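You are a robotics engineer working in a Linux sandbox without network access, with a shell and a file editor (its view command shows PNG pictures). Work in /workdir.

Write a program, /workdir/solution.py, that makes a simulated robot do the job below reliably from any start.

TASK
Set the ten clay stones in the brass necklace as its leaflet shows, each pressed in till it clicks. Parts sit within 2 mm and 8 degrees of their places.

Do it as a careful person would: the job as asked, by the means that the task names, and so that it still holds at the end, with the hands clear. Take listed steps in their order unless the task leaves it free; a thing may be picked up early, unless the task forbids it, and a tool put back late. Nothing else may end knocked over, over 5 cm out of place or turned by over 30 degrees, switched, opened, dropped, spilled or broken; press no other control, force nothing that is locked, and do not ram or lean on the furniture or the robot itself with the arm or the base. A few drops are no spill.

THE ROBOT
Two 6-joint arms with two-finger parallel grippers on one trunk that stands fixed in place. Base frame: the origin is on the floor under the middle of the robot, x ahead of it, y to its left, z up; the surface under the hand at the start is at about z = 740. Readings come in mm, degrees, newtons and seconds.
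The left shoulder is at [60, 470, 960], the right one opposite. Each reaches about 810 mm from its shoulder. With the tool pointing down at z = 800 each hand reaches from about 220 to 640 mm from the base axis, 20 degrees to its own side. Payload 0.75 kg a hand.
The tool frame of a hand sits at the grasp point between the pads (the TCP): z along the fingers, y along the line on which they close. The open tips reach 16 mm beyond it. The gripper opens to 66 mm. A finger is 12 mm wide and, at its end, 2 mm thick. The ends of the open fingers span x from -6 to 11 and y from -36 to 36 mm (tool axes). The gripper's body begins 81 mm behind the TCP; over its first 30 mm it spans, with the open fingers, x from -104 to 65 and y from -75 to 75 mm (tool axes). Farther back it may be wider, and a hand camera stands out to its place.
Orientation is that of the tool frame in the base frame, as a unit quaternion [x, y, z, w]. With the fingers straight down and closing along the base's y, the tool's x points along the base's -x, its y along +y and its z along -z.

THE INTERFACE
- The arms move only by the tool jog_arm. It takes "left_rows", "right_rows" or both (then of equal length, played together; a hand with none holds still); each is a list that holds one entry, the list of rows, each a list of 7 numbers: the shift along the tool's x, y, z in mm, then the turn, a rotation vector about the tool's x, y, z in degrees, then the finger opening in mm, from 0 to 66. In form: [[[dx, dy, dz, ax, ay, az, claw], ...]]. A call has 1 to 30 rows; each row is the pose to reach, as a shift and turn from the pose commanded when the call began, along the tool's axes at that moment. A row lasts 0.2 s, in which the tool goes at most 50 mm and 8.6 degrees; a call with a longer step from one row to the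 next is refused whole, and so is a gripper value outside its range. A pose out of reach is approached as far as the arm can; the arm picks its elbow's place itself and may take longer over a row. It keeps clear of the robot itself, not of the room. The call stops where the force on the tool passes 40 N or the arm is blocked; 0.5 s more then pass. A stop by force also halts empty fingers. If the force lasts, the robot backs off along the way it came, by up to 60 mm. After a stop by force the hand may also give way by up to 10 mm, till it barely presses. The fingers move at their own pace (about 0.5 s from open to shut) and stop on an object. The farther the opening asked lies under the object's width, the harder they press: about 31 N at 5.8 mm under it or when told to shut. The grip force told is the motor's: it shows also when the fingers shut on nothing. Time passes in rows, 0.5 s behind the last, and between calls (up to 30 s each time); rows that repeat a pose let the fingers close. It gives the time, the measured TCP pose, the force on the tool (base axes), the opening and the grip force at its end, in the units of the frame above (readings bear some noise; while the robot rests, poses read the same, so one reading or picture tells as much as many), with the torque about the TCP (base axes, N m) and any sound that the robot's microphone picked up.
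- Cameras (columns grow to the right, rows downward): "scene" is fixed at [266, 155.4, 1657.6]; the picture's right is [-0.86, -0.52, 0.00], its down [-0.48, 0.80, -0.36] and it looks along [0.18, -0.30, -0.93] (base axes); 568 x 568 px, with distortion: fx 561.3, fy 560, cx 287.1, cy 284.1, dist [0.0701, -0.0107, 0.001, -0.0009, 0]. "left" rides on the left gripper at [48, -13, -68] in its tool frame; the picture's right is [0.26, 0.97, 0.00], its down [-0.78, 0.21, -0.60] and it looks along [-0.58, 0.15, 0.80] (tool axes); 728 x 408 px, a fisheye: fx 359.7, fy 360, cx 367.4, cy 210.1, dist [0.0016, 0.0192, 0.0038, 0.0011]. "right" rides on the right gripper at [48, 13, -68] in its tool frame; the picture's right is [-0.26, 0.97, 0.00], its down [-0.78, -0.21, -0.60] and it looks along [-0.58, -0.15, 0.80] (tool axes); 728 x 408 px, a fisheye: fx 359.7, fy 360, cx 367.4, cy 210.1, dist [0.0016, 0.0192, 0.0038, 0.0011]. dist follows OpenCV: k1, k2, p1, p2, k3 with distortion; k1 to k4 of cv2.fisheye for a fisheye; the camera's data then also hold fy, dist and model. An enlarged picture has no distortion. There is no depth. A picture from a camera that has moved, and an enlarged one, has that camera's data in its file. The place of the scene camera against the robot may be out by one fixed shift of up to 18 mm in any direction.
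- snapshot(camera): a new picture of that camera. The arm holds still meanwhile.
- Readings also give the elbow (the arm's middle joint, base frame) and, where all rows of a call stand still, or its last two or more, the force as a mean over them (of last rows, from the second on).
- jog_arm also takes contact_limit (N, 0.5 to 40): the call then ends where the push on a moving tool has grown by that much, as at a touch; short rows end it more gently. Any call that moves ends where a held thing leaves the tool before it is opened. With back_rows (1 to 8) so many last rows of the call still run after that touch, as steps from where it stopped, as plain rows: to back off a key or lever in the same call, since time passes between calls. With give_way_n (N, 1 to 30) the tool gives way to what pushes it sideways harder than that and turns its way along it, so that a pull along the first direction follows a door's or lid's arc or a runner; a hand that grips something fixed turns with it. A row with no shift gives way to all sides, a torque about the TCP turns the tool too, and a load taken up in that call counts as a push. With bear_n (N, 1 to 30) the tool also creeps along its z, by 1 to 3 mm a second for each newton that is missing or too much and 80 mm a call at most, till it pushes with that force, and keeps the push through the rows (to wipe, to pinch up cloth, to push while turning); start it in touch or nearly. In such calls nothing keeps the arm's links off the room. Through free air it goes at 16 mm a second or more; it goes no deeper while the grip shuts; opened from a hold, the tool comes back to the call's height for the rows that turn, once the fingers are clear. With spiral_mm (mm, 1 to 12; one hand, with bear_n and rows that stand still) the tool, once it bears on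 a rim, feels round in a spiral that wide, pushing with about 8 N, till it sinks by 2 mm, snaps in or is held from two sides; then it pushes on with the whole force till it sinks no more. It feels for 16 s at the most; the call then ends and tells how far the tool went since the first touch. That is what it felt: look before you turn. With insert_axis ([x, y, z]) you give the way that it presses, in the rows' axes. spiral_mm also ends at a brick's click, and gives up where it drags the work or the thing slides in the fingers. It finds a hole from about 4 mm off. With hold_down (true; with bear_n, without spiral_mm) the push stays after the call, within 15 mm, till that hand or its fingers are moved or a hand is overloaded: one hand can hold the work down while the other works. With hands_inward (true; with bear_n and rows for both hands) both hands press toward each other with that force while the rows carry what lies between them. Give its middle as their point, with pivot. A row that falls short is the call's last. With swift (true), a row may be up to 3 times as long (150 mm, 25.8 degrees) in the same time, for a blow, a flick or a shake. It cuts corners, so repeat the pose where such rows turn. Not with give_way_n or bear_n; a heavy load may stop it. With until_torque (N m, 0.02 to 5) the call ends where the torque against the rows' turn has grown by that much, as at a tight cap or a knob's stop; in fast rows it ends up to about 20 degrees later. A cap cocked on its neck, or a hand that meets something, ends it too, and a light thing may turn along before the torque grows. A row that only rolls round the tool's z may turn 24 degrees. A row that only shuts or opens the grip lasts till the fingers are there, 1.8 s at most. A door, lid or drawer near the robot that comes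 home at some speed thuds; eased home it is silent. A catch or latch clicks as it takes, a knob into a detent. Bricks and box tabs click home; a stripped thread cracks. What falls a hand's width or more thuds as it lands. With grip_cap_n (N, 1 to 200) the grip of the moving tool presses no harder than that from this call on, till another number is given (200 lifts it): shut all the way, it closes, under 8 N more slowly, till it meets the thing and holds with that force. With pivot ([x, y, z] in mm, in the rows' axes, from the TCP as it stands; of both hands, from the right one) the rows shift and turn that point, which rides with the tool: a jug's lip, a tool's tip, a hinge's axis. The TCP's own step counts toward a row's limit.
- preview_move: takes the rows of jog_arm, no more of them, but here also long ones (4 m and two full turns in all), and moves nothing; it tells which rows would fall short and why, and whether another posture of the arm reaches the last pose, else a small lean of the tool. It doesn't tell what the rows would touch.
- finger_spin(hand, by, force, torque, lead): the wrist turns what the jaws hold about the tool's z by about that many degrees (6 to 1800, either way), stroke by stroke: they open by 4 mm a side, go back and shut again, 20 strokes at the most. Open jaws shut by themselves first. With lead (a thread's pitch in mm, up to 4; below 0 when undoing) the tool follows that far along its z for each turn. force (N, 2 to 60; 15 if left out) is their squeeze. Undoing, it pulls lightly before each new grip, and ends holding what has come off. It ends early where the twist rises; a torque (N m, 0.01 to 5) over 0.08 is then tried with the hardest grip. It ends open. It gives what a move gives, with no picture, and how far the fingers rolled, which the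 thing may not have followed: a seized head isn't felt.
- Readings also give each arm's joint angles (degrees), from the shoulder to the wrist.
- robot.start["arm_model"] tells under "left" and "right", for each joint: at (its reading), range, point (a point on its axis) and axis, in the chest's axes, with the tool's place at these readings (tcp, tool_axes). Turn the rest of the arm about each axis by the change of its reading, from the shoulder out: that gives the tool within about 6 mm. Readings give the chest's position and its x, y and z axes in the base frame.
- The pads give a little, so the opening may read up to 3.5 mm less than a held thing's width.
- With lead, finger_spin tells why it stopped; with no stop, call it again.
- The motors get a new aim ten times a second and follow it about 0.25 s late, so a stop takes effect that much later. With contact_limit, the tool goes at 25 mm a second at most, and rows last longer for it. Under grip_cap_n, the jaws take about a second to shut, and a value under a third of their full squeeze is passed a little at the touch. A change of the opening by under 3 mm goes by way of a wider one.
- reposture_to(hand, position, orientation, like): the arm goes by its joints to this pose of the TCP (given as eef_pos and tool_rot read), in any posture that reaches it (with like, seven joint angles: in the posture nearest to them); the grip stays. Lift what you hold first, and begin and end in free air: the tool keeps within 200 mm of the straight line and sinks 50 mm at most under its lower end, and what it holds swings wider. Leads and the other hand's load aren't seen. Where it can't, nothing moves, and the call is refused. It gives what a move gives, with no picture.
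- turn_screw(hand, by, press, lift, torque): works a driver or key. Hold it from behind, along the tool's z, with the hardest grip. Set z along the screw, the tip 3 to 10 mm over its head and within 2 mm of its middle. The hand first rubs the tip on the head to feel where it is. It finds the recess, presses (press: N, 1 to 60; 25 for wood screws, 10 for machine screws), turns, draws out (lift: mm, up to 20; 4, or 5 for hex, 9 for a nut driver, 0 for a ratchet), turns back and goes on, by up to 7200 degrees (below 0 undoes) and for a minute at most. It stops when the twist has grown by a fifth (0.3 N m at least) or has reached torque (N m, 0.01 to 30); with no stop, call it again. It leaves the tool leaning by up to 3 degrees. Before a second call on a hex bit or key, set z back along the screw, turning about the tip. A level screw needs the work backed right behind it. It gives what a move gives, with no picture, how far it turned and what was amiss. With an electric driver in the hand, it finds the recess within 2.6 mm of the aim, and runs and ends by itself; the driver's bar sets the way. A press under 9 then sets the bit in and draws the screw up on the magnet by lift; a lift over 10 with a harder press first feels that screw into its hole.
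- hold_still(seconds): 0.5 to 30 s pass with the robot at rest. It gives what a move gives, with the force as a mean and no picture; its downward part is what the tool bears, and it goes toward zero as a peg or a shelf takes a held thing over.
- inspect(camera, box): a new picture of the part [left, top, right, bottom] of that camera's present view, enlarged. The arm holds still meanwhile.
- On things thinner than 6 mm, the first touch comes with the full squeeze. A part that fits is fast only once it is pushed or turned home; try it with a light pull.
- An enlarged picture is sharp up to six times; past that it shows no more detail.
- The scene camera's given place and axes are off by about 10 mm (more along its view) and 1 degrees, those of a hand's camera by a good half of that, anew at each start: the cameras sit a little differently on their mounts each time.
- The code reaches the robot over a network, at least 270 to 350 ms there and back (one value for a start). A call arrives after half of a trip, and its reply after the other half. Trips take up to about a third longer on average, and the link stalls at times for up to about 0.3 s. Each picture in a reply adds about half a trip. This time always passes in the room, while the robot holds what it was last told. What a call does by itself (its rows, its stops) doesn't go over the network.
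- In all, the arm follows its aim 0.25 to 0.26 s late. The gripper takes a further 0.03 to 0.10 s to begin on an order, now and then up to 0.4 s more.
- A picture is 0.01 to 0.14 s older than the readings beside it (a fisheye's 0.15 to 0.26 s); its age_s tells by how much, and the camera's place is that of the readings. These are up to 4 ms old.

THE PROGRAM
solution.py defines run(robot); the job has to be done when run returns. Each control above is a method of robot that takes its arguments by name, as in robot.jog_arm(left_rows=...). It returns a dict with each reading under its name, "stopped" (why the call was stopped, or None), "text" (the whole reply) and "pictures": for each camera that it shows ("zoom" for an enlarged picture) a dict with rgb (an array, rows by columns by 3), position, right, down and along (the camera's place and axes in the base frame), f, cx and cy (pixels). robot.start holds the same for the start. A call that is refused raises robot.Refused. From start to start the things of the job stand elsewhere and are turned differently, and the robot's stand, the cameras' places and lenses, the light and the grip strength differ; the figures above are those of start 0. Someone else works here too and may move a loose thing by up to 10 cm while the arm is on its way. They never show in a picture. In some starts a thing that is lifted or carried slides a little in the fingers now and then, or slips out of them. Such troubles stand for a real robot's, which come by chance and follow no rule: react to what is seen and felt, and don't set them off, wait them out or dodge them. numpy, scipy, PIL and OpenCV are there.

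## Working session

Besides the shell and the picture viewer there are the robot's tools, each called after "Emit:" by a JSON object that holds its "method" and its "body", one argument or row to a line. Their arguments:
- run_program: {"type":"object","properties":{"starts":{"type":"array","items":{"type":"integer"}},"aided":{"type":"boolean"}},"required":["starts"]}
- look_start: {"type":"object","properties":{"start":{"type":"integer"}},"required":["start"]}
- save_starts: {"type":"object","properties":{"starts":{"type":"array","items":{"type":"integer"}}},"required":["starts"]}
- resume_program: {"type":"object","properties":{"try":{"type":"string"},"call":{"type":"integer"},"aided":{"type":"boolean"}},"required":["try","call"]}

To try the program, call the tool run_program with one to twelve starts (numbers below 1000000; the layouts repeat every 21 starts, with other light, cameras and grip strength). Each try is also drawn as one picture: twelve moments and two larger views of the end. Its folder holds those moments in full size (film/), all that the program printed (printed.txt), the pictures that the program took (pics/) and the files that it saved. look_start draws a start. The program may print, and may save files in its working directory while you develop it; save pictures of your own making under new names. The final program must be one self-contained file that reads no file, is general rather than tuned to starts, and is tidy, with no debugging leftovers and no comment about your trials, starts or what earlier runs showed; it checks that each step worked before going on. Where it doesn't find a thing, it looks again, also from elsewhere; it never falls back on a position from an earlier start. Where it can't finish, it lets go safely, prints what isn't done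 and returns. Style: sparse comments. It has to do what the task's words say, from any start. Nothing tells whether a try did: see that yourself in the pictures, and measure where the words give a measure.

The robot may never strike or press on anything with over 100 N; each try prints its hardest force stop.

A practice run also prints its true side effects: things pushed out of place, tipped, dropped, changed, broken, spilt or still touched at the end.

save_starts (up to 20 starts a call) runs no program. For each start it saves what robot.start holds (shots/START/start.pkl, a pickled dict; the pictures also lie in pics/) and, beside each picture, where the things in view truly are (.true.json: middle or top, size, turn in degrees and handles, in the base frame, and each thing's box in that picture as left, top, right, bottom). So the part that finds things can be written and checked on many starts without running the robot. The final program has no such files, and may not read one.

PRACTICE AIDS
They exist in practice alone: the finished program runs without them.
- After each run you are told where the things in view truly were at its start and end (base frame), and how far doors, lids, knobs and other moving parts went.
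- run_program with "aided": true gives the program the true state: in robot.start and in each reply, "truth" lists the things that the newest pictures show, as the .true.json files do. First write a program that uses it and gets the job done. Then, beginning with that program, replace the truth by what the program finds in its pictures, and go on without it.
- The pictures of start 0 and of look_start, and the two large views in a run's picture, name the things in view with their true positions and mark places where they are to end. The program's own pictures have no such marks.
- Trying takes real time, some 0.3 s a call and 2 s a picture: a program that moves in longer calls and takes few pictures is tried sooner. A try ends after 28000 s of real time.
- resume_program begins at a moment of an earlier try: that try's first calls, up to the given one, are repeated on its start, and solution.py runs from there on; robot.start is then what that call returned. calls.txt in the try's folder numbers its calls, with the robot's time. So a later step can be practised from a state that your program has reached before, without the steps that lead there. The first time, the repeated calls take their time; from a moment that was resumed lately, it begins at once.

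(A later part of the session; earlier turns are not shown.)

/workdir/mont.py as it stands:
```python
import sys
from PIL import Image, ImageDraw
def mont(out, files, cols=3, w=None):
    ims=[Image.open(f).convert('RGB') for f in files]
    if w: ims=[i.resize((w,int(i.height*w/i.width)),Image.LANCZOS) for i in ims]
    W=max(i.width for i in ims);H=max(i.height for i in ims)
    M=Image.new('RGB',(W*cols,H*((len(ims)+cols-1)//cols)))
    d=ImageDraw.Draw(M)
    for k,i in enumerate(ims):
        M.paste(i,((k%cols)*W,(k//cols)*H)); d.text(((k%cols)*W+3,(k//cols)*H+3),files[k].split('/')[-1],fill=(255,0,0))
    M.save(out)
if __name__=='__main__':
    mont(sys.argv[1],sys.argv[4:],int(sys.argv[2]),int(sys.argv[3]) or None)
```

```bash
cd /workdir; ls; ls dev runs; cat dev/base0.py; cat dev/geo.py
```

```text
dev
mont.py
pics
runs
shots
solution.py
start0
v
dev:
base0.py
geo.py
kin.pkl
mounts.pkl
neck.pkl
t1.py
t10.py
t2.py
t3.py
t4.py
t5.py
t6.py
t7.py
t8.py
t9.py

runs:
002_start1
003_start4
004_start4
005_start1
006_start1
007_start1
008_start16
008_start4
008_start9
import numpy as np, pickle, time
from scipy.spatial.transform import Rotation as Rot
LOG=[]
class Rec:
    def __init__(s,robot): s.r=robot; s.start=robot.start; s.Refused=robot.Refused; LOG.append(('start',{},robot.start))
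    def __getattr__(s,n):
        def f(**k):
            r=getattr(s.r,n)(**k); LOG.append((n,k,r)); return r
        return f
def save(): pickle.dump(LOG,open('log.pkl','wb'))
def T(R=np.eye(3),p=(0,0,0)):
    M=np.eye(4); M[:3,:3]=R; M[:3,3]=p; return M
def read(r,h): return T(Rot.from_quat(r[h+'_tool_rot']).as_matrix(),r[h+'_eef_pos'])
DOWN=np.diag([-1.,1,-1])
def pose(p,yaw=0,pitch=0,roll=0):
    return T(Rot.from_euler('z',yaw,degrees=True).as_matrix()@DOWN@Rot.from_euler('yx',[pitch,roll],degrees=True).as_matrix(),p)
def diff(A,B):
    return np.r_[B[:3,3]-A[:3,3],Rot.from_matrix(B[:3,:3]@A[:3,:3].T).as_rotvec(degrees=True)]
class Arm:
    def __init__(s,robot,h):
        s.r=robot; s.h=h; s.cmd=read(robot.start,h); s.claw=66; s.last=robot.start
    def go(s,G,claw=None,step=30,hold=0,**k):
        if claw is not None: s.claw=claw
        D=np.linalg.inv(s.cmd)@G; v=np.r_[D[:3,3],Rot.from_matrix(D[:3,:3]).as_rotvec(degrees=True)]
        n=max(1,int(np.ceil(max(np.linalg.norm(v[:3])/step,np.linalg.norm(v[3:])/7))))
        rows=[[float(x) for x in v*(i+1)/n]+[s.claw] for i in range(n)]; rows+= [rows[-1]]*hold
        s.last=s.r.jog_arm(**{s.h+'_rows':[rows]},**k); s.cmd=G.copy()
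        LOG.append(('cmd',s.h,G.copy()))
        print(s.h,'t',s.last['time_s'],'cmd',G[:3,3].round(1),'err',diff(G,read(s.last,s.h)).round(1),'F',s.last[s.h+'_wrist_force'],'w',s.last[s.h+'_gripper_width'],s.last['stopped'])
        return s.last
import numpy as np, cv2, pickle
from scipy.spatial.transform import Rotation as Rot
from scipy.optimize import least_squares
def T(R=np.eye(3),p=(0,0,0)):
    M=np.eye(4); M[:3,:3]=R; M[:3,3]=p; return M
inv=np.linalg.inv
def ap(M,P): return P@M[:3,:3].T+M[:3,3]
def ex(v): return T(Rot.from_rotvec(v[3:],degrees=True).as_matrix(),v[:3])
def lg(M): return np.r_[M[:3,3],Rot.from_matrix(M[:3,:3]).as_rotvec(degrees=True)]
def read(r,h): return T(Rot.from_quat(r[h+'_tool_rot']).as_matrix(),r[h+'_eef_pos'])
def campose(p):
    u,s,vt=np.linalg.svd(np.c_[p['right'],p['down'],p['along']]); return T(u@vt,p['position'])
def proj(p,P):
    x=P[...,:2]/P[...,2:]
    m=p.get('model')
    if m=='fisheye':
        r=np.linalg.norm(P[...,:2],axis=-1,keepdims=True)+1e-9; t=np.arctan2(r,P[...,2:]); k=p['dist']
        x=P[...,:2]/r*t*(1+k[0]*t**2+k[1]*t**4+k[2]*t**6+k[3]*t**8)
    return x*[p['f'],p.get('fy',p['f'])]+[p['cx'],p['cy']]
def circ(r,cx=0,cy=0,n=72):
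    a=np.arange(n)*2*np.pi/n; return np.c_[cx+r*np.cos(a),cy+r*np.sin(a)]
def support(kind,par,off,a):
    n=np.c_[np.cos(a),np.sin(a)]
    if kind=='round': P=n*par[0]
    if kind=='square': P=np.sign(n)*(par[0]-par[1])+n*par[1]
    if kind=='oval': P=n*np.array(par)**2/np.linalg.norm(n*par,axis=1,keepdims=True)
    if kind=='tear':
        r1,c2,r2=par; t=(r2+c2*n[:,0]>r1)[:,None]; P=np.where(t,n*r2+[c2,0],n*r1)
    return P+n*off,n
def outline(kind,par,off,m):
    a=(np.arange(720)+.5)*np.pi/360; P,n=support(kind,par,off,a)
    P=np.r_[P,P[:1]]; n=np.r_[n,n[:1]]
    s=np.r_[0,np.cumsum(np.linalg.norm(np.diff(P,axis=0),axis=1))]; t=(np.arange(m)+.5)/m*s[-1]
    f=lambda A:np.c_[np.interp(t,s,A[:,0]),np.interp(t,s,A[:,1])]
    return f(P),f(n)
def search(S,uv,nr,rng,step=.5):
    t=np.arange(-rng-1,rng+1+1e-6,step); tg=np.c_[-nr[:,1],nr[:,0]]
    pr=0
    for o in (-2,-1,0,1,2):
        q=((uv+o*tg)[:,None]+t[None,:,None]*nr[:,None]).astype('f4'); pr=pr+cv2.remap(S,q[...,0],q[...,1],cv2.INTER_LINEAR,borderMode=cv2.BORDER_REPLICATE)/5
    g=pr[:,:-2]-pr[:,2:]; t=t[1:-1]
    k=np.argmax((g*np.exp(-.5*(t/rng)**2))[:,1:-1],1)+1; i=np.arange(len(k))
    a,b,c=g[i,k-1],g[i,k],g[i,k+1]; ok=(b>=a)&(b>=c)
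    d=t[k]+step*np.clip(.5*(a-c)/np.minimum(a-2*b+c,-1e-9),-1,1)
    return d,b*ok/(2*step)
class Kin:
    def __init__(s,start,h):
        m=start['arm_model'][h]; k=[0,1,3,4,5,6]; c=np.array([0,0,960.])
        s.at=np.array(m['at'])[k]; s.pt=np.array(m['point'])[k]+c; s.ax=np.array(m['axis'])[k]; s.ax/=np.linalg.norm(s.ax,axis=1,keepdims=True)
        u,_,vt=np.linalg.svd(np.array(m['tool_axes']).T); s.T0=T(u@vt,np.array(m['tcp'])+c); s.rng=np.array(m['range'])[k]
    def fk(s,q,jac=False):
        M=np.eye(4); A=[];P=[]
        Rs=Rot.from_rotvec(s.ax*(q-s.at)[:,None],degrees=True).as_matrix()
        for R,a,p in zip(Rs,s.ax,s.pt):
            A.append(M[:3,:3]@a); P.append(ap(M,p)); M=M@T(R,p-R@p)
        M=M@s.T0
        if not jac: return M
        A=np.array(A); return M,np.r_[np.radians(np.cross(A,M[:3,3]-np.array(P))).T,A.T]
    def ik(s,G,q):
        q=np.array(q,float)
        for _ in range(30):
            M,J=s.fk(q,True); e=np.r_[G[:3,3]-M[:3,3],Rot.from_matrix(G[:3,:3]@M[:3,:3].T).as_rotvec(degrees=True)]
            d=np.linalg.solve(J.T@J+1e-4*np.eye(6),J.T@e); q+=d*min(1,20/abs(d).max())
            if abs(d).max()<1e-4: break
        return q
def joints(r,h): return np.array(r[h+'_joint angles'])[[0,1,3,4,5,6]]
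```

```bash
cd /workdir; cat solution.py | tail -80; cat dev/t2.py; cat dev/t5.py; cat dev/t6.py; cat dev/t7.py
```

```text
def campose(p):
    u,s,vt=np.linalg.svd(np.c_[p['right'],p['down'],p['along']]); return T(u@vt,p['position'])
def proj(p,P):
    x=P[...,:2]/P[...,2:]
    m=p.get('model')
    if m=='fisheye':
        r=np.linalg.norm(P[...,:2],axis=-1,keepdims=True)+1e-9; t=np.arctan2(r,P[...,2:]); k=p['dist']
        x=P[...,:2]/r*t*(1+k[0]*t**2+k[1]*t**4+k[2]*t**6+k[3]*t**8)
    return x*[p['f'],p.get('fy',p['f'])]+[p['cx'],p['cy']]
def circ(r,cx=0,cy=0,n=72):
    a=np.arange(n)*2*np.pi/n; return np.c_[cx+r*np.cos(a),cy+r*np.sin(a)]
def support(kind,par,off,a):
    n=np.c_[np.cos(a),np.sin(a)]
    if kind=='round': P=n*par[0]
    if kind=='square': P=np.sign(n)*(par[0]-par[1])+n*par[1]
    if kind=='oval': P=n*np.array(par)**2/np.linalg.norm(n*par,axis=1,keepdims=True)
    if kind=='tear':
        r1,c2,r2=par; t=(r2+c2*n[:,0]>r1)[:,None]; P=np.where(t,n*r2+[c2,0],n*r1)
    return P+n*off,n
def outline(kind,par,off,m):
    a=(np.arange(720)+.5)*np.pi/360; P,n=support(kind,par,off,a)
    P=np.r_[P,P[:1]]; n=np.r_[n,n[:1]]
    s=np.r_[0,np.cumsum(np.linalg.norm(np.diff(P,axis=0),axis=1))]; t=(np.arange(m)+.5)/m*s[-1]
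    f=lambda A:np.c_[np.interp(t,s,A[:,0]),np.interp(t,s,A[:,1])]
    return f(P),f(n)
def search(S,uv,nr,rng,step=.5):
    t=np.arange(-rng-1,rng+1+1e-6,step); tg=np.c_[-nr[:,1],nr[:,0]]
    pr=0
    for o in (-2,-1,0,1,2):
        q=((uv+o*tg)[:,None]+t[None,:,None]*nr[:,None]).astype('f4'); pr=pr+cv2.remap(S,q[...,0],q[...,1],cv2.INTER_LINEAR,borderMode=cv2.BORDER_REPLICATE)/5
    g=pr[:,:-2]-pr[:,2:]; t=t[1:-1]
    k=np.argmax((g*np.exp(-.5*(t/rng)**2))[:,1:-1],1)+1; i=np.arange(len(k))
    a,b,c=g[i,k-1],g[i,k],g[i,k+1]; ok=(b>=a)&(b>=c)
    d=t[k]+step*np.clip(.5*(a-c)/np.minimum(a-2*b+c,-1e-9),-1,1)
    return d,b*ok/(2*step)
class Kin:
    def __init__(s,start,h):
        m=start['arm_model'][h]; k=[0,1,3,4,5,6]; c=np.array([0,0,960.])
        s.at=np.array(m['at'])[k]; s.pt=np.array(m['point'])[k]+c; s.ax=np.array(m['axis'])[k]; s.ax/=np.linalg.norm(s.ax,axis=1,keepdims=True)
        u,_,vt=np.linalg.svd(np.array(m['tool_axes']).T); s.T0=T(u@vt,np.array(m['tcp'])+c); s.rng=np.array(m['range'])[k]
    def fk(s,q,jac=False):
        M=np.eye(4); A=[];P=[]
        Rs=Rot.from_rotvec(s.ax*(q-s.at)[:,None],degrees=True).as_matrix()
        for R,a,p in zip(Rs,s.ax,s.pt):
            A.append(M[:3,:3]@a); P.append(ap(M,p)); M=M@T(R,p-R@p)
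        M=M@s.T0
        if not jac: return M
        A=np.array(A); return M,np.r_[np.radians(np.cross(A,M[:3,3]-np.array(P))).T,A.T]
    def ik(s,G,q):
        q=np.array(q,float)
        for _ in range(30):
            M,J=s.fk(q,True); e=np.r_[G[:3,3]-M[:3,3],Rot.from_matrix(G[:3,:3]@M[:3,:3].T).as_rotvec(degrees=True)]
            d=np.linalg.solve(J.T@J+1e-4*np.eye(6),J.T@e); q+=d*min(1,20/abs(d).max())
            if abs(d).max()<1e-4: break
        return q
def joints(r,h): return np.array(r[h+'_joint angles'])[[0,1,3,4,5,6]]
def run(robot):
    try: main(robot)
    finally: save()
def main(robot):
    robot=Rec(robot)
    nk=[t for t in robot.start['truth'] if t['name']=='setting pad'][0]['centre']
    A={h:Arm(robot,h) for h in('left','right')}; rs=np.random.RandomState(1)
    import builtins; pr=builtins.print; builtins.print=lambda *a:None
    A['left'].go(pose([300,330,960],-20)); A['right'].go(pose([300,-400,960],20))
    for h,sg in (('left',1),('right',-1)):
        a=A[h]; S=np.array([60,470*sg,960.]); home=a.cmd.copy()
        a.go(pose([nk[0]-40,nk[1]+sg*230,880],-30*sg))
        for w in (66,40,20):
            a.go(a.cmd,claw=w,hold=1); robot.inspect(camera=h,box=[170,10,560,400])
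        a.claw=66; n=0
        while n<12:
            far=n>=8
            p=np.array([nk[0]-10,nk[1],0])+[rs.uniform(-80,50),rs.uniform(-70,70) if not far else sg*rs.uniform(130,260),rs.uniform(810,850)+20*far]
            az=np.degrees(np.arctan2(*(p-S)[1::-1]))
            G=pose(p,az+rs.uniform(-90,90) if not far else -sg*90+rs.uniform(-30,30),rs.uniform(-25,5))
            if np.linalg.norm(p-200*G[:3,2]-S)>585: continue
            n+=1; a.go(T(p=[0,0,30])@a.cmd); a.go(T(p=[0,0,30])@G); a.go(G); robot.inspect(camera=h,box=[160,0,568,408])
        a.go(T(p=[0,0,60])@a.cmd); a.go(home)
    builtins.print=pr
import sys; sys.path.insert(0,'dev')
from geo import *
L=pickle.load(open('runs/005_start1/log.pkl','rb'))
z=[r['pictures']['zoom'] for n,k,r in L if n=='inspect'][:9]
L4=[]
import json
for k in (12,13,14,15,17):
    p=json.load(open(f'runs/004_start4/pics/0{k}_zoom.json')); p['rgb']=cv2.imread(f'runs/004_start4/pics/0{k}_zoom.png')[:,:,::-1]; z.append(p)
names='xy yy xo yo xs ys xm ym xl xt off H rc tc tr ry oa ob sq rm rl rt'.split()
g0=np.array([47.2,73.6,20,72.4,-8.8,61.2,-30.5,35.9,-43.5,-88.2,2.5,5,4,16.5,2.5,7.5,11.5,8,9.5,12.5,17,11.5])
def model(g):
    xy,yy,xo,yo,xs,ys,xm,ym,xl,xt,off,H,rc,tc,tr,ry,oa,ob,sq,rm,rl,rt=g
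    B=[('round',[rl],xl,0,100),('tear',[rt,tc,tr],xt,0,80)]
    for s in (1,-1): B+=[('round',[ry],xy,s*yy,50),('oval',[oa,ob],xo,s*yo,60),('square',[sq,rc],xs,s*ys,70),('round',[rm],xm,s*ym,80)]
    P=[];N=[]
    for k,par,x,y,m in B:
        p,n=outline(k,par,off,m); P.append(np.c_[p+[x,y],np.full(m,H)]); N.append(np.c_[n,np.zeros(m)])
    return np.vstack(P),np.vstack(N)
def brass(rgb):
    f=rgb.astype('f4'); return cv2.GaussianBlur(np.sqrt(f[...,0]+10)*1.5-np.sqrt(f[...,2]+10)*.7,(0,0),.7)
def coarse(p,C):
    # C: camera in necklace frame
    yy,xx=np.meshgrid(np.arange(-160,160),np.arange(-160,160)); P=np.stack([xx,yy,0*xx+4],-1).astype(float)
    Pc=ap(inv(C),P); uv=proj(p,Pc).astype('f4'); uv[Pc[...,2]<10]=-9
    f=p['rgb'].astype('f4'); m=((f[...,0]-f[...,2]>30)&(f[...,0]>f[...,1]))*1.-.4
    o=cv2.remap(m.astype('f4'),uv[...,0],uv[...,1],cv2.INTER_LINEAR)
    Q,_=model(g0); best=(-1e9,)
    for a in range(-8,9,2):
      for sc in (.88,.94,1,1.06,1.12):
        q=ap(ex([0,0,0,0,0,a]),Q)*sc; t=np.zeros((240,240),'f4'); i=0
        for n in [100,80]+[50,60,70,80]*2:
            cv2.fillPoly(t,[(q[i:i+n,1::-1]+120).round().astype('i4')],1); i+=n
        _,v,_,l=cv2.minMaxLoc(cv2.matchTemplate(o,t,cv2.TM_CCORR))
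        if v>best[0]: best=(v,a,l[1]-40,l[0]-40,sc)
    C=inv(ex([best[2],best[3],0,0,0,best[1]]))@C; C[:3,3]=(C[:3,3]-[0,0,4])/best[4]+[0,0,4]
    return C
def meas(p,S,M,P,N,rng):
    Pc=ap(M,P); uv=proj(p,Pc); tg=proj(p,ap(M,P+.1*np.c_[-N[:,1],N[:,0],N[:,2]]))-uv
    nr=np.c_[tg[:,1],-tg[:,0]]; nr/=np.linalg.norm(nr,axis=1,keepdims=True)
    nr*=np.sign(((proj(p,ap(M,P+.1*N))-uv)*nr).sum(1))[:,None]
    h,w=S.shape; ok=(uv[:,0]>5)&(uv[:,1]>5)&(uv[:,0]<w-5)&(uv[:,1]<h-5)
    d,s=search(S,uv,nr,rng); ok&=s>.4
    back=((inv(M)[:3,3]-P)*N).sum(1)<0
    return ok,uv+d[:,None]*nr,nr,back
Ms=[];Ss=[]
for i,p in enumerate(z):
    C=coarse(p,T(p=[-395 if i<9 else -495,40,-750])@campose(p)); M=inv(C); S=brass(p['rgb']); P,N=model(g0)
    for rng in (25,18,12,8,6,4,3):
        ok,q,nr,_=meas(p,S,M,P,N,rng)
        r=least_squares(lambda v:np.r_[((proj(p,ap(M@ex(v),P[ok]))-q[ok])*nr[ok]).sum(1),v*rng/5],np.zeros(6),loss='cauchy',f_scale=rng/4); M=M@ex(r.x)
    Ms.append(M);Ss.append(S); print(i,ok.sum(),np.median(abs(r.fun)).round(2),lg(inv(M)@inv(T(p=[-395 if i<9 else -495,40,-750])@campose(p))).round(1))
g=g0.copy(); free=[i for i,n in enumerate(names) if n not in('xl','H','off')]
for it in range(3):
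    P,N=model(g); D=[meas(p,S,M,P,N,3) for p,S,M in zip(z,Ss,Ms)]
    def f(x):
        gg=g.copy(); gg[free]=x[:len(free)]; P,_=model(gg); V=x[len(free)+1:].reshape(-1,6)
        out=[[(gg[1]+gg[15]+gg[10]-83.2)*100]]
        for p,M,v,(ok,q,nr,back) in zip(z,Ms,V,D):
            out.append(((proj(p,ap(M@ex(v),(P-x[len(free)]*N*~back[:,None])[ok]))-q[ok])*nr[ok]).sum(1)); out.append(v*.3)
        return np.concatenate(out)
    r=least_squares(f,np.r_[g[free],0,np.zeros(6*len(z))],loss='cauchy',f_scale=.5,max_nfev=12)
    g[free]=r.x[:len(free)]; Ms=[M@ex(v) for M,v in zip(Ms,r.x[len(free)+1:].reshape(-1,6))]
    print(np.median(abs(r.fun)),r.x[len(free)],dict(zip(names,g.round(2).tolist())))
pickle.dump((z,Ms,g),open('dev/neck.pkl','wb'))
P,N=model(g); ims=[]
for i in (3,7,10,13):
    p=z[i]; im=cv2.resize(p['rgb'][:,:,::-1],(900,900)); s=900/p['rgb'].shape[0]
    for u in (proj(p,ap(Ms[i],P))+.5)*s-.5: cv2.circle(im,tuple(int(round(x)) for x in u),1,(255,0,0),-1)
    ims.append(im)
cv2.imwrite('v/a.png',np.vstack([np.hstack(ims[:2]),np.hstack(ims[2:])]))
import sys; sys.path.insert(0,'dev')
from geo import *
np.set_printoptions(suppress=True,linewidth=200,precision=2)
sets=[]
for run in ('005_start1','008_start4','008_start9','008_start16'):
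    L=pickle.load(open(f'runs/{run}/log.pkl','rb')); last=L[0][2]; D={}
    for n,k,r in L:
        if n=='jog_arm': last=r
        if n=='inspect' and k['camera']!='scene' and k['box'] in([170,10,560,400],[200,60,560,260]):
            h=k['camera']; p=r['pictures']['zoom']
            if last[h+'_gripper_width']>10: D.setdefault(h,[]).append((p,last[h+'_gripper_width'],inv(read(last,h))@campose(p)))
    for h,v in D.items(): sets.append((h,v)); print(run,h,[x[1] for x in v],lg(v[0][2]),lg(inv(v[0][2])@v[1][2]))
def nominal(h):
    s=1 if h=='right' else -1
    u,_,vt=np.linalg.svd(np.array([[-.26*s,.97,0],[-.78,-.21*s,-.6],[-.58,-.15*s,.8]]).T); return T(u@vt,[48,13*s,-68])
def model(g,w):
    y0,t,a,b,c,d,xn,e=g
    V=np.array([[-6-a,y0+b,-14],[-6,y0,16],[xn,y0+e,16],[xn,y0+t,16],[xn+c,y0+t+d,-14]])
    P=[];D=[]
    for s in (1,-1):
        U=(V+[0,w/2,0])*[1,s,1]
        for i,n,hi in ((0,30,.97),(1,12,.9),(3,30,.9)):
            t_=np.linspace(.05,hi,n)[:,None]; P.append(U[i]+(U[i+1]-U[i])*t_); D.append(np.tile((U[i+1]-U[i])*s,(n,1)))
    return np.vstack(P),np.vstack(D)
def meas(p,S,M,P,D,rng):
    uv=proj(p,ap(M,P)); tg=proj(p,ap(M,P+.01*D))-uv; nr=np.c_[tg[:,1],-tg[:,0]]; nr/=np.linalg.norm(nr,axis=1,keepdims=True)
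    h,w=S.shape; ok=(uv[:,0]>5)&(uv[:,1]>5)&(uv[:,0]<w-5)&(uv[:,1]<h-5)
    d,s=search(S,uv,nr,rng); ok&=s>.5
    return ok,uv+d[:,None]*nr,nr
g=np.array([0,1.5,8,0,8,10,6,0.])
dark=lambda p:-cv2.GaussianBlur(np.sqrt(p['rgb'][...,1].astype('f4')+10),(0,0),.7)
Ss=[[dark(x[0]) for x in v] for h,v in sets]
X=np.zeros((len(sets),10))
for rng in (60,50,40,30,20,12,8,5,3,3):
    Ds=[[meas(p,S,inv(ex(x[:6])@v[0][2]),*model(g,w+x[6+i]),rng) for i,((p,w,_),S) in enumerate(zip(v,SS))] for (h,v),SS,x in zip(sets,Ss,X)]
    def f(z):
        gg=z[:8]; out=[(gg-[0,1.5,8,0,8,10,6,0.])*np.array([1,1,.1,.3,.1,.1,1,3])*rng/5]
        for (h,v),DD,x in zip(sets,Ds,z[8:].reshape(-1,10)):
            M=inv(ex(x[:6])@v[0][2]); out.append(x/np.array([3,3,3,.4,.4,.4,.2,.2,.2,.2])*rng/6)
            for i,((p,w,_),(ok,q,nr)) in enumerate(zip(v,DD)):
                out.append(((proj(p,ap(M,model(gg,w+x[6+i])[0][ok]))-q[ok])*nr[ok]).sum(1))
        return np.concatenate(out)
    r=least_squares(f,np.r_[g,X.ravel()],loss='soft_l1',f_scale=rng/8,max_nfev=8); g=r.x[:8]; X=r.x[8:].reshape(-1,10)
    print(rng,np.median(abs(r.fun)).round(2),g)
print(X)
ims=[]
for j,i in ((0,2),(1,0),(2,2),(3,1),(4,0),(5,2)):
    h,v=sets[j]; p,w,_=v[i]; im=p['rgb'][:,:,::-1].copy()
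    for u in proj(p,ap(inv(ex(X[j,:6])@v[0][2]),model(g,w+X[j,6+i])[0])): cv2.circle(im,tuple(int(round(x)) for x in u),2,(0,0,255),-1)
    ims.append(cv2.resize(im,(500,500)))
cv2.imwrite('v/a.png',np.vstack([np.hstack(ims[:3]),np.hstack(ims[3:])]))
pickle.dump([(h,ex(x[:6])@v[0][2]) for (h,v),x in zip(sets,X)],open('dev/mounts.pkl','wb'))
import sys; sys.path.insert(0,'dev')
from geo import *
np.set_printoptions(suppress=True,linewidth=200,precision=2)
src=open('dev/t2.py').read()
exec(src[src.index('names='):src.index('Ms=[];Ss')])
g0=pickle.load(open('dev/neck.pkl','rb'))[2]
mounts=pickle.load(open('dev/mounts.pkl','rb'))[1:]; out=[]; j=0
for run,nx in (('008_start4',495),('008_start9',445),('008_start16',395)):
    L=pickle.load(open(f'runs/{run}/log.pkl','rb'))
    for h in ('left','right'):
        mt=T(p=[3.6,0,0])@mounts[j][1]; j+=1; K=Kin(L[0][2],h); rows=[]; hist=[]
        for n,k,r in L:
            if n=='jog_arm': last=r; hist.append(joints(r,h))
            if n=='inspect' and k['camera']==h and k['box']==[160,0,568,408]:
                p=r['pictures']['zoom']; G=read(last,h); N0=T(p=[nx,-40,750])
                C=coarse(p,inv(N0)@G@mt); M=inv(C); S=brass(p['rgb']); P,N=model(g0)
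                for rng in (25,18,12,8,6,4,3,2):
                    ok,q,nr,_=meas(p,S,M,P,N,rng)
                    r=least_squares(lambda v:np.r_[((proj(p,ap(M@ex(v),P[ok]))-q[ok])*nr[ok]).sum(1),v*rng/10],np.zeros(6),loss='cauchy',f_scale=rng/5); M=M@ex(r.x)
                Gt=N0@inv(M)@inv(mt); e=np.r_[Gt[:3,3]-G[:3,3],lg(Gt@inv(G))[3:]]; qr=K.ik(G,joints(last,h))
                good=(abs(r.fun[:-6])<.5).sum()
                if run!='008_start9': print(run,h,good,ok.sum(),qr.round(),'dq',K.ik(Gt,qr)-qr,'e',e.round(1))
                rows.append((qr,Gt,good,ok.sum(),np.array(hist[-4:]),p,M))
        out.append((run,h,K,rows,mt))
pickle.dump(out,open('dev/kin.pkl','wb'))
import sys; sys.path.insert(0,'dev')
from geo import *
np.set_printoptions(suppress=True,linewidth=200,precision=2)
D=pickle.load(open('dev/kin.pkl','rb'))
for run,h,K,rows,mt in D:
    rows=[r for r in rows if r[2]>100 and r[2]>.7*r[3]]; E=[];Js=[];Gs=[]
    for qr,Gt,*_ in rows:
        G,J=K.fk(qr,True); E.append(np.r_[Gt[:3,3]-G[:3,3],lg(Gt@inv(G))[3:]]); Js.append(J); Gs.append(G)
    E=np.array(E); print(run,h,len(rows),'sd',E.std(0))
    def fit(name,F,y,lam):
        F=np.array(F); A=F.reshape(-1,F.shape[-1]); x=np.linalg.solve(A.T@A+lam*np.eye(A.shape[1]),A.T@y.ravel())
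        loo=[]
        for i in range(len(F)):
            B=np.delete(F,i,0).reshape(-1,F.shape[-1]); xi=np.linalg.solve(B.T@B+lam*np.eye(A.shape[1]),B.T@np.delete(y,i,0).ravel()); loo.append(y[i]-F[i]@xi)
        print('  ',name,'loo',np.sqrt((np.array(loo)**2).mean(0)),x)
    fit('rot joint',[J[3:] for J in Js],E[:,3:],.01)
    fit('rot j+w+t',[np.c_[J[3:],np.eye(3),G[:3,:3]] for J,G in zip(Js,Gs)],E[:,3:],.01)
    fit('pos j+w+t',[np.c_[J[:3]/5,np.eye(3),G[:3,:3]] for J,G in zip(Js,Gs)],E[:,:3],.01)
    W=np.array([1,1,1,4,4,4])
    fit('all',[np.c_[J,np.eye(6),np.kron(np.eye(2),G[:3,:3])]*W[:,None] for J,G in zip(Js,Gs)],E*W,.02)
```

View /workdir/start0/pics/000_scene.png

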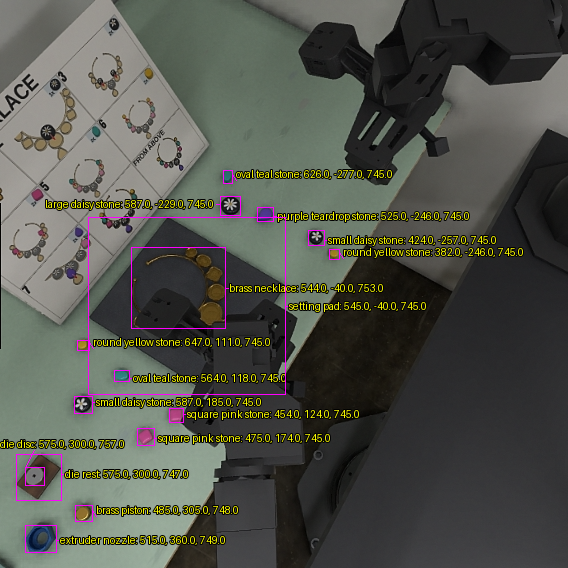

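```bash
cd /workdir; ls runs/008_start4/pics | head -40; python3 mont.py v/a.png 3 500 runs/008_start4/pics/00[1345]_zoom.png runs/008_start4/pics/01[23]_zoom.png; python3 -c "
import json
for t in json.load(open('shots/4/pics/000_scene.true.json')): print(t)
"; cat dev/t9.py | head -60
```

```text
000_left.json
000_left.png
000_right.json
000_right.png
000_scene.json
000_scene.png
006_zoom.json
006_zoom.png
008_zoom.json
008_zoom.png
011_zoom.json
011_zoom.png
016_zoom.json
016_zoom.png
020_zoom.json
020_zoom.png
025_zoom.json
025_zoom.png
030_zoom.json
030_zoom.png
035_zoom.json
035_zoom.png
040_zoom.json
040_zoom.png
044_zoom.json
044_zoom.png
049_zoom.json
049_zoom.png
054_zoom.json
054_zoom.png
059_zoom.json
059_zoom.png
064_zoom.json
064_zoom.png
069_zoom.json
069_zoom.png
075_zoom.json
075_zoom.png
078_zoom.json
078_zoom.png
time_s
things
import sys; sys.path.insert(0,'dev')
from geo import *
np.set_printoptions(suppress=True,linewidth=200,precision=1)
def S(i): return pickle.load(open(f'shots/{i}/start.pkl','rb'))
def pj(p,P):
    K=np.array([[p['f'],0,p['cx']],[0,p['fy'],p['cy']],[0,0,1]]); Pc=ap(inv(campose(p)),P.reshape(-1,3))
    return cv2.projectPoints(Pc,np.zeros(3),np.zeros(3),K,p['dist'])[0].reshape(*P.shape[:-1],2).astype('f4')
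def ray(p,u):
    K=np.array([[p['f'],0,p['cx']],[0,p['fy'],p['cy']],[0,0,1]]); x=cv2.undistortPoints(np.array([[u]],float),K,p['dist'])[0,0]; return campose(p)[:3,:3]@np.r_[x,1]
A=[];b=[]
for i,u in ((1,(0,320)),(1,(500,527)),(3,(70,425)),(3,(450,280)),(17,(100,495)),(17,(500,280)),(7,(452,215)),(7,(500,400))):
    p=S(i)['pictures']['scene']; d=ray(p,u); o=p['position']; A.append([1,-d[0]/d[2]]); b.append(o[0]-o[2]*d[0]/d[2])
x=np.linalg.lstsq(np.array(A),np.array(b),rcond=None)[0]; print('trunk edge x,z',x,np.array(A)@x-b)
ims=[]
for i,h in ((7,'right'),(9,'left')):
    s=S(i); p=s['pictures']['scene']; G=read(s,h); xx,zz=np.meshgrid(np.arange(-200,150,.5),np.arange(-300,50,.5))
    uv=pj(p,ap(G,np.stack([xx,0*xx,zz],-1))); o=cv2.remap(p['rgb'],uv[...,0],uv[...,1],cv2.INTER_CUBIC)[:,:,::-1].copy(); o=(255*(o/255)**.6).astype('u1')
    for k in range(0,700,100): cv2.line(o,(k,0),(k,700),(0,0,255)); cv2.line(o,(0,k),(700,k),(0,0,255))
    ims.append(o)
cv2.imwrite('v/a.png',np.hstack(ims))
for i,us,c,yaw in ((1,[(264,46),(407,298)],(702,-56),-103),(9,[(106,184),(185,322)],(732,0),-85)):
    p=S(i)['pictures']['scene']; n=np.array([np.cos(np.radians(yaw+90)),np.sin(np.radians(yaw+90))])
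    for u,z in zip(us,(1005,740)):
        d=ray(p,u); q=p['position']+d*(z-p['position'][2])/d[2]; print(i,z,q,(q[:2]-c)@n)Traceback (most recent call last):
  File "/workdir/mont.py", line 13, in <module>
    mont(sys.argv[1],sys.argv[4:],int(sys.argv[2]),int(sys.argv[3]) or None)
    ~~~~^^^^^^^^^^^^^^^^^^^^^^^^^^^^^^^^^^^^^^^^^^^^^^^^^^^^^^^^^^^^^^^^^^^^
  File "/workdir/mont.py", line 4, in mont
    ims=[Image.open(f).convert('RGB') for f in files]
         ~~~~~~~~~~^^^
    fp = builtins.open(filename, "rb")
FileNotFoundError: [Errno 2] No such file or directory: 'runs/008_start4/pics/00[1345]_zoom.png'
```

View /workdir/v/a.png

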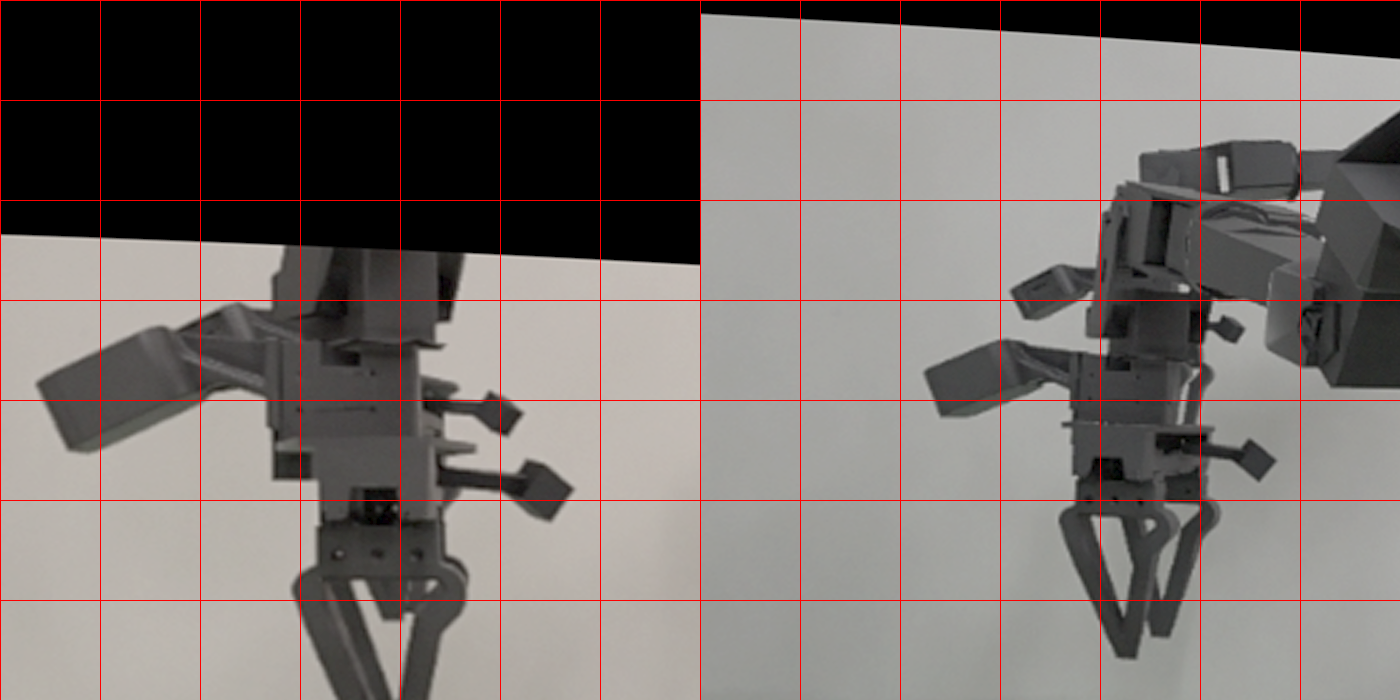

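```bash
cd /workdir; python3 mont.py v/a.png 3 500 runs/008_start4/pics/0{06,11,16,25,59,64}_zoom.png; python3 -c "
import json
for t in json.load(open('shots/4/pics/000_scene.true.json'))['things']: print(t)
"; cat dev/t10.py; python3 -c "
import pickle
s=pickle.load(open('shots/4/start.pkl','rb')); print(s.keys()); print(s['arm_model']['right'])"
```

```text
{'name': 'large daisy stone', 'centre': [483.0, -299.0, 745.0], 'size': [34.0, 34.0, 11.0], 'yaw': -4.0, 'tilt': 0, 'foot_top_z': [740.0, 751.0], 'box': [420, 398, 447, 424]}
{'name': 'small daisy stone', 'centre': [536.0, 183.0, 745.0], 'size': [25.0, 25.0, 11.0], 'yaw': 90.0, 'tilt': 0, 'foot_top_z': [740.0, 751.0]}
{'name': 'small daisy stone', 'centre': [457.0, -213.0, 745.0], 'size': [25.0, 25.0, 11.0], 'yaw': -56.0, 'tilt': 0, 'foot_top_z': [740.0, 751.0], 'box': [360, 376, 378, 395]}
{'name': 'square pink stone', 'centre': [377.0, 122.0, 745.0], 'size': [19.0, 19.0, 11.0], 'yaw': 161.0, 'tilt': 0, 'foot_top_z': [740.0, 751.0], 'box': [149, 283, 165, 299]}
{'name': 'square pink stone', 'centre': [373.0, -249.0, 745.0], 'size': [19.0, 19.0, 11.0], 'yaw': 128.0, 'tilt': 0, 'foot_top_z': [740.0, 751.0], 'box': [344, 438, 360, 455]}
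{'name': 'oval teal stone', 'centre': [428.0, 123.0, 745.0], 'size': [16.0, 23.0, 11.0], 'yaw': 104.0, 'tilt': 0, 'foot_top_z': [740.0, 751.0], 'box': [175, 263, 187, 278]}
{'name': 'oval teal stone', 'centre': [341.0, -194.0, 745.0], 'size': [16.0, 23.0, 11.0], 'yaw': 179.0, 'tilt': 0, 'foot_top_z': [740.0, 751.0], 'box': [295, 430, 310, 446]}
{'name': 'round yellow stone', 'centre': [488.0, 227.0, 745.0], 'size': [15.0, 15.0, 11.0], 'yaw': -136.0, 'tilt': 0, 'foot_top_z': [740.0, 751.0], 'box': [160, 213, 168, 221]}
{'name': 'round yellow stone', 'centre': [535.0, -202.0, 745.0], 'size': [15.0, 15.0, 11.0], 'yaw': -65.0, 'tilt': 0, 'foot_top_z': [740.0, 751.0], 'box': [390, 338, 402, 350]}
{'name': 'purple teardrop stone', 'centre': [614.0, 170.0, 745.0], 'size': [23.0, 30.0, 11.0], 'yaw': -54.0, 'tilt': 0, 'foot_top_z': [740.0, 751.0], 'box': [236, 183, 249, 199]}
{'name': 'brass necklace', 'centre': [494.0, -40.0, 753.0], 'size': [166.0, 204.0, 5.0], 'yaw': -90.0, 'tilt': 0, 'foot_top_z': [750.0, 755.0], 'box': [239, 248, 356, 345]}
{'name': 'setting pad', 'centre': [495.0, -40.0, 745.0], 'size': [220.0, 245.0, 10.0], 'yaw': -90.0, 'tilt': 0, 'foot_top_z': [740.0, 750.0], 'box': [180, 217, 399, 400]}
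{'name': 'brass piston', 'centre': [435.0, 305.0, 748.0], 'size': [19.0, 19.0, 16.0], 'yaw': -90.0, 'tilt': 0, 'foot_top_z': [740.0, 756.0], 'box': [100, 202, 114, 217]}
{'name': 'die disc', 'centre': [525.0, 300.0, 757.0], 'size': [25.0, 25.0, 4.0], 'yaw': -90.0, 'tilt': 0, 'foot_top_z': [755.0, 759.0]}
{'name': 'die rest', 'centre': [525.0, 300.0, 747.0], 'size': [50.0, 40.0, 15.0], 'yaw': -90.0, 'tilt': 0, 'foot_top_z': [740.0, 755.0]}
{'name': 'extruder nozzle', 'centre': [465.0, 360.0, 749.0], 'size': [37.0, 32.0, 18.0], 'yaw': -90.0, 'tilt': 0, 'foot_top_z': [740.0, 758.0], 'box': [87, 172, 111, 194]}
import json,numpy as np,cv2
np.set_printoptions(suppress=True,linewidth=200,precision=2)
D={}
for i in range(20):
    for c in ['scene','left','right']:
        im=cv2.imread(f'shots/{i}/pics/000_{c}.png')[:,:,::-1].astype(float); T=json.load(open(f'shots/{i}/pics/000_{c}.true.json'))['things']
        ring=[]
        for t in T:
            if 'stone' in t['name']:
                l,tp,r,b=t['box']; ring.append(im[max(tp-8,0):b+8,max(l-8,0):r+8].reshape(-1,3))
        if len(ring)<2: continue
        tab=np.median(np.vstack(ring),0); D.setdefault('table raw '+c[0],[]).append(tab)
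        for t in T:
            l,tp,r,b=t['box']; u,v=(l+r)//2,(tp+b)//2
            if not(2<u<im.shape[1]-2 and 2<v<im.shape[0]-2): continue
            x=np.median(im[v-2:v+3,u-2:u+3].reshape(-1,3),0)
            if 'leaflet' in t['name']: x=np.median(im[max(v-15,0):v+15,max(u-15,0):u+15].reshape(-1,3),0)
            if x.max()>45: D.setdefault(t['name'],[]).append(x/tab*[.85,1,.87])
for k,v in D.items():
    v=np.array(v); s=v.sum(1); f=np.c_[v[:,0]/s,v[:,1]/s,v[:,2]/s,s/3]
    print(k.ljust(22),len(v),np.percentile(f,6,0),np.median(f,0),np.percentile(f,94,0))
dict_keys(['stopped', 'text', 'time_s', 'left_eef_pos', 'left_tool_rot', 'left_wrist_force', 'left_wrist_torque', 'left_gripper_width', 'left_grip_force', 'left_joint angles', 'left_elbow', 'right_eef_pos', 'right_tool_rot', 'right_wrist_force', 'right_wrist_torque', 'right_gripper_width', 'right_grip_force', 'right_joint angles', 'right_elbow', 'chest position', 'chest axes', 'pictures', 'arm_model'])
{'at': [7.96, -14.63, 0.0, 108.44, -0.15, 86.75, 7.87], 'range': [[-175.0, 175.0], [-104.0, 70.0], [0.0, 0.0], [2.0, 178.0], [-175.0, 175.0], [-105.0, 126.0], [-175.0, 175.0]], 'point': [[60.0, -470.0, -48.1], [60.0, -470.0, 0.0], [60.0, -470.0, 0.0], [42.0, -472.5, 305.3], [239.7, -444.9, 292.0], [338.5, -431.1, 285.4], [337.5, -431.5, 180.7]], 'axis': [[0.0, 0.0, 1.0], [-0.1384, 0.9904, 0.0], [0.0, 0.0, 0.0], [-0.1384, 0.9904, 0.0], [0.9882, 0.1381, -0.0664], [-0.1386, 0.9903, -0.0026], [-0.0093, -0.0039, -0.9999]], 'slides': [False, False, False, False, False, False, False], 'tcp': [336.7, -431.9, 85.7], 'tool_axes': [[-1.0, -0.0009, 0.0085], [-0.0009, 1.0, -0.0039], [-0.0085, -0.0039, -1.0]]}
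```

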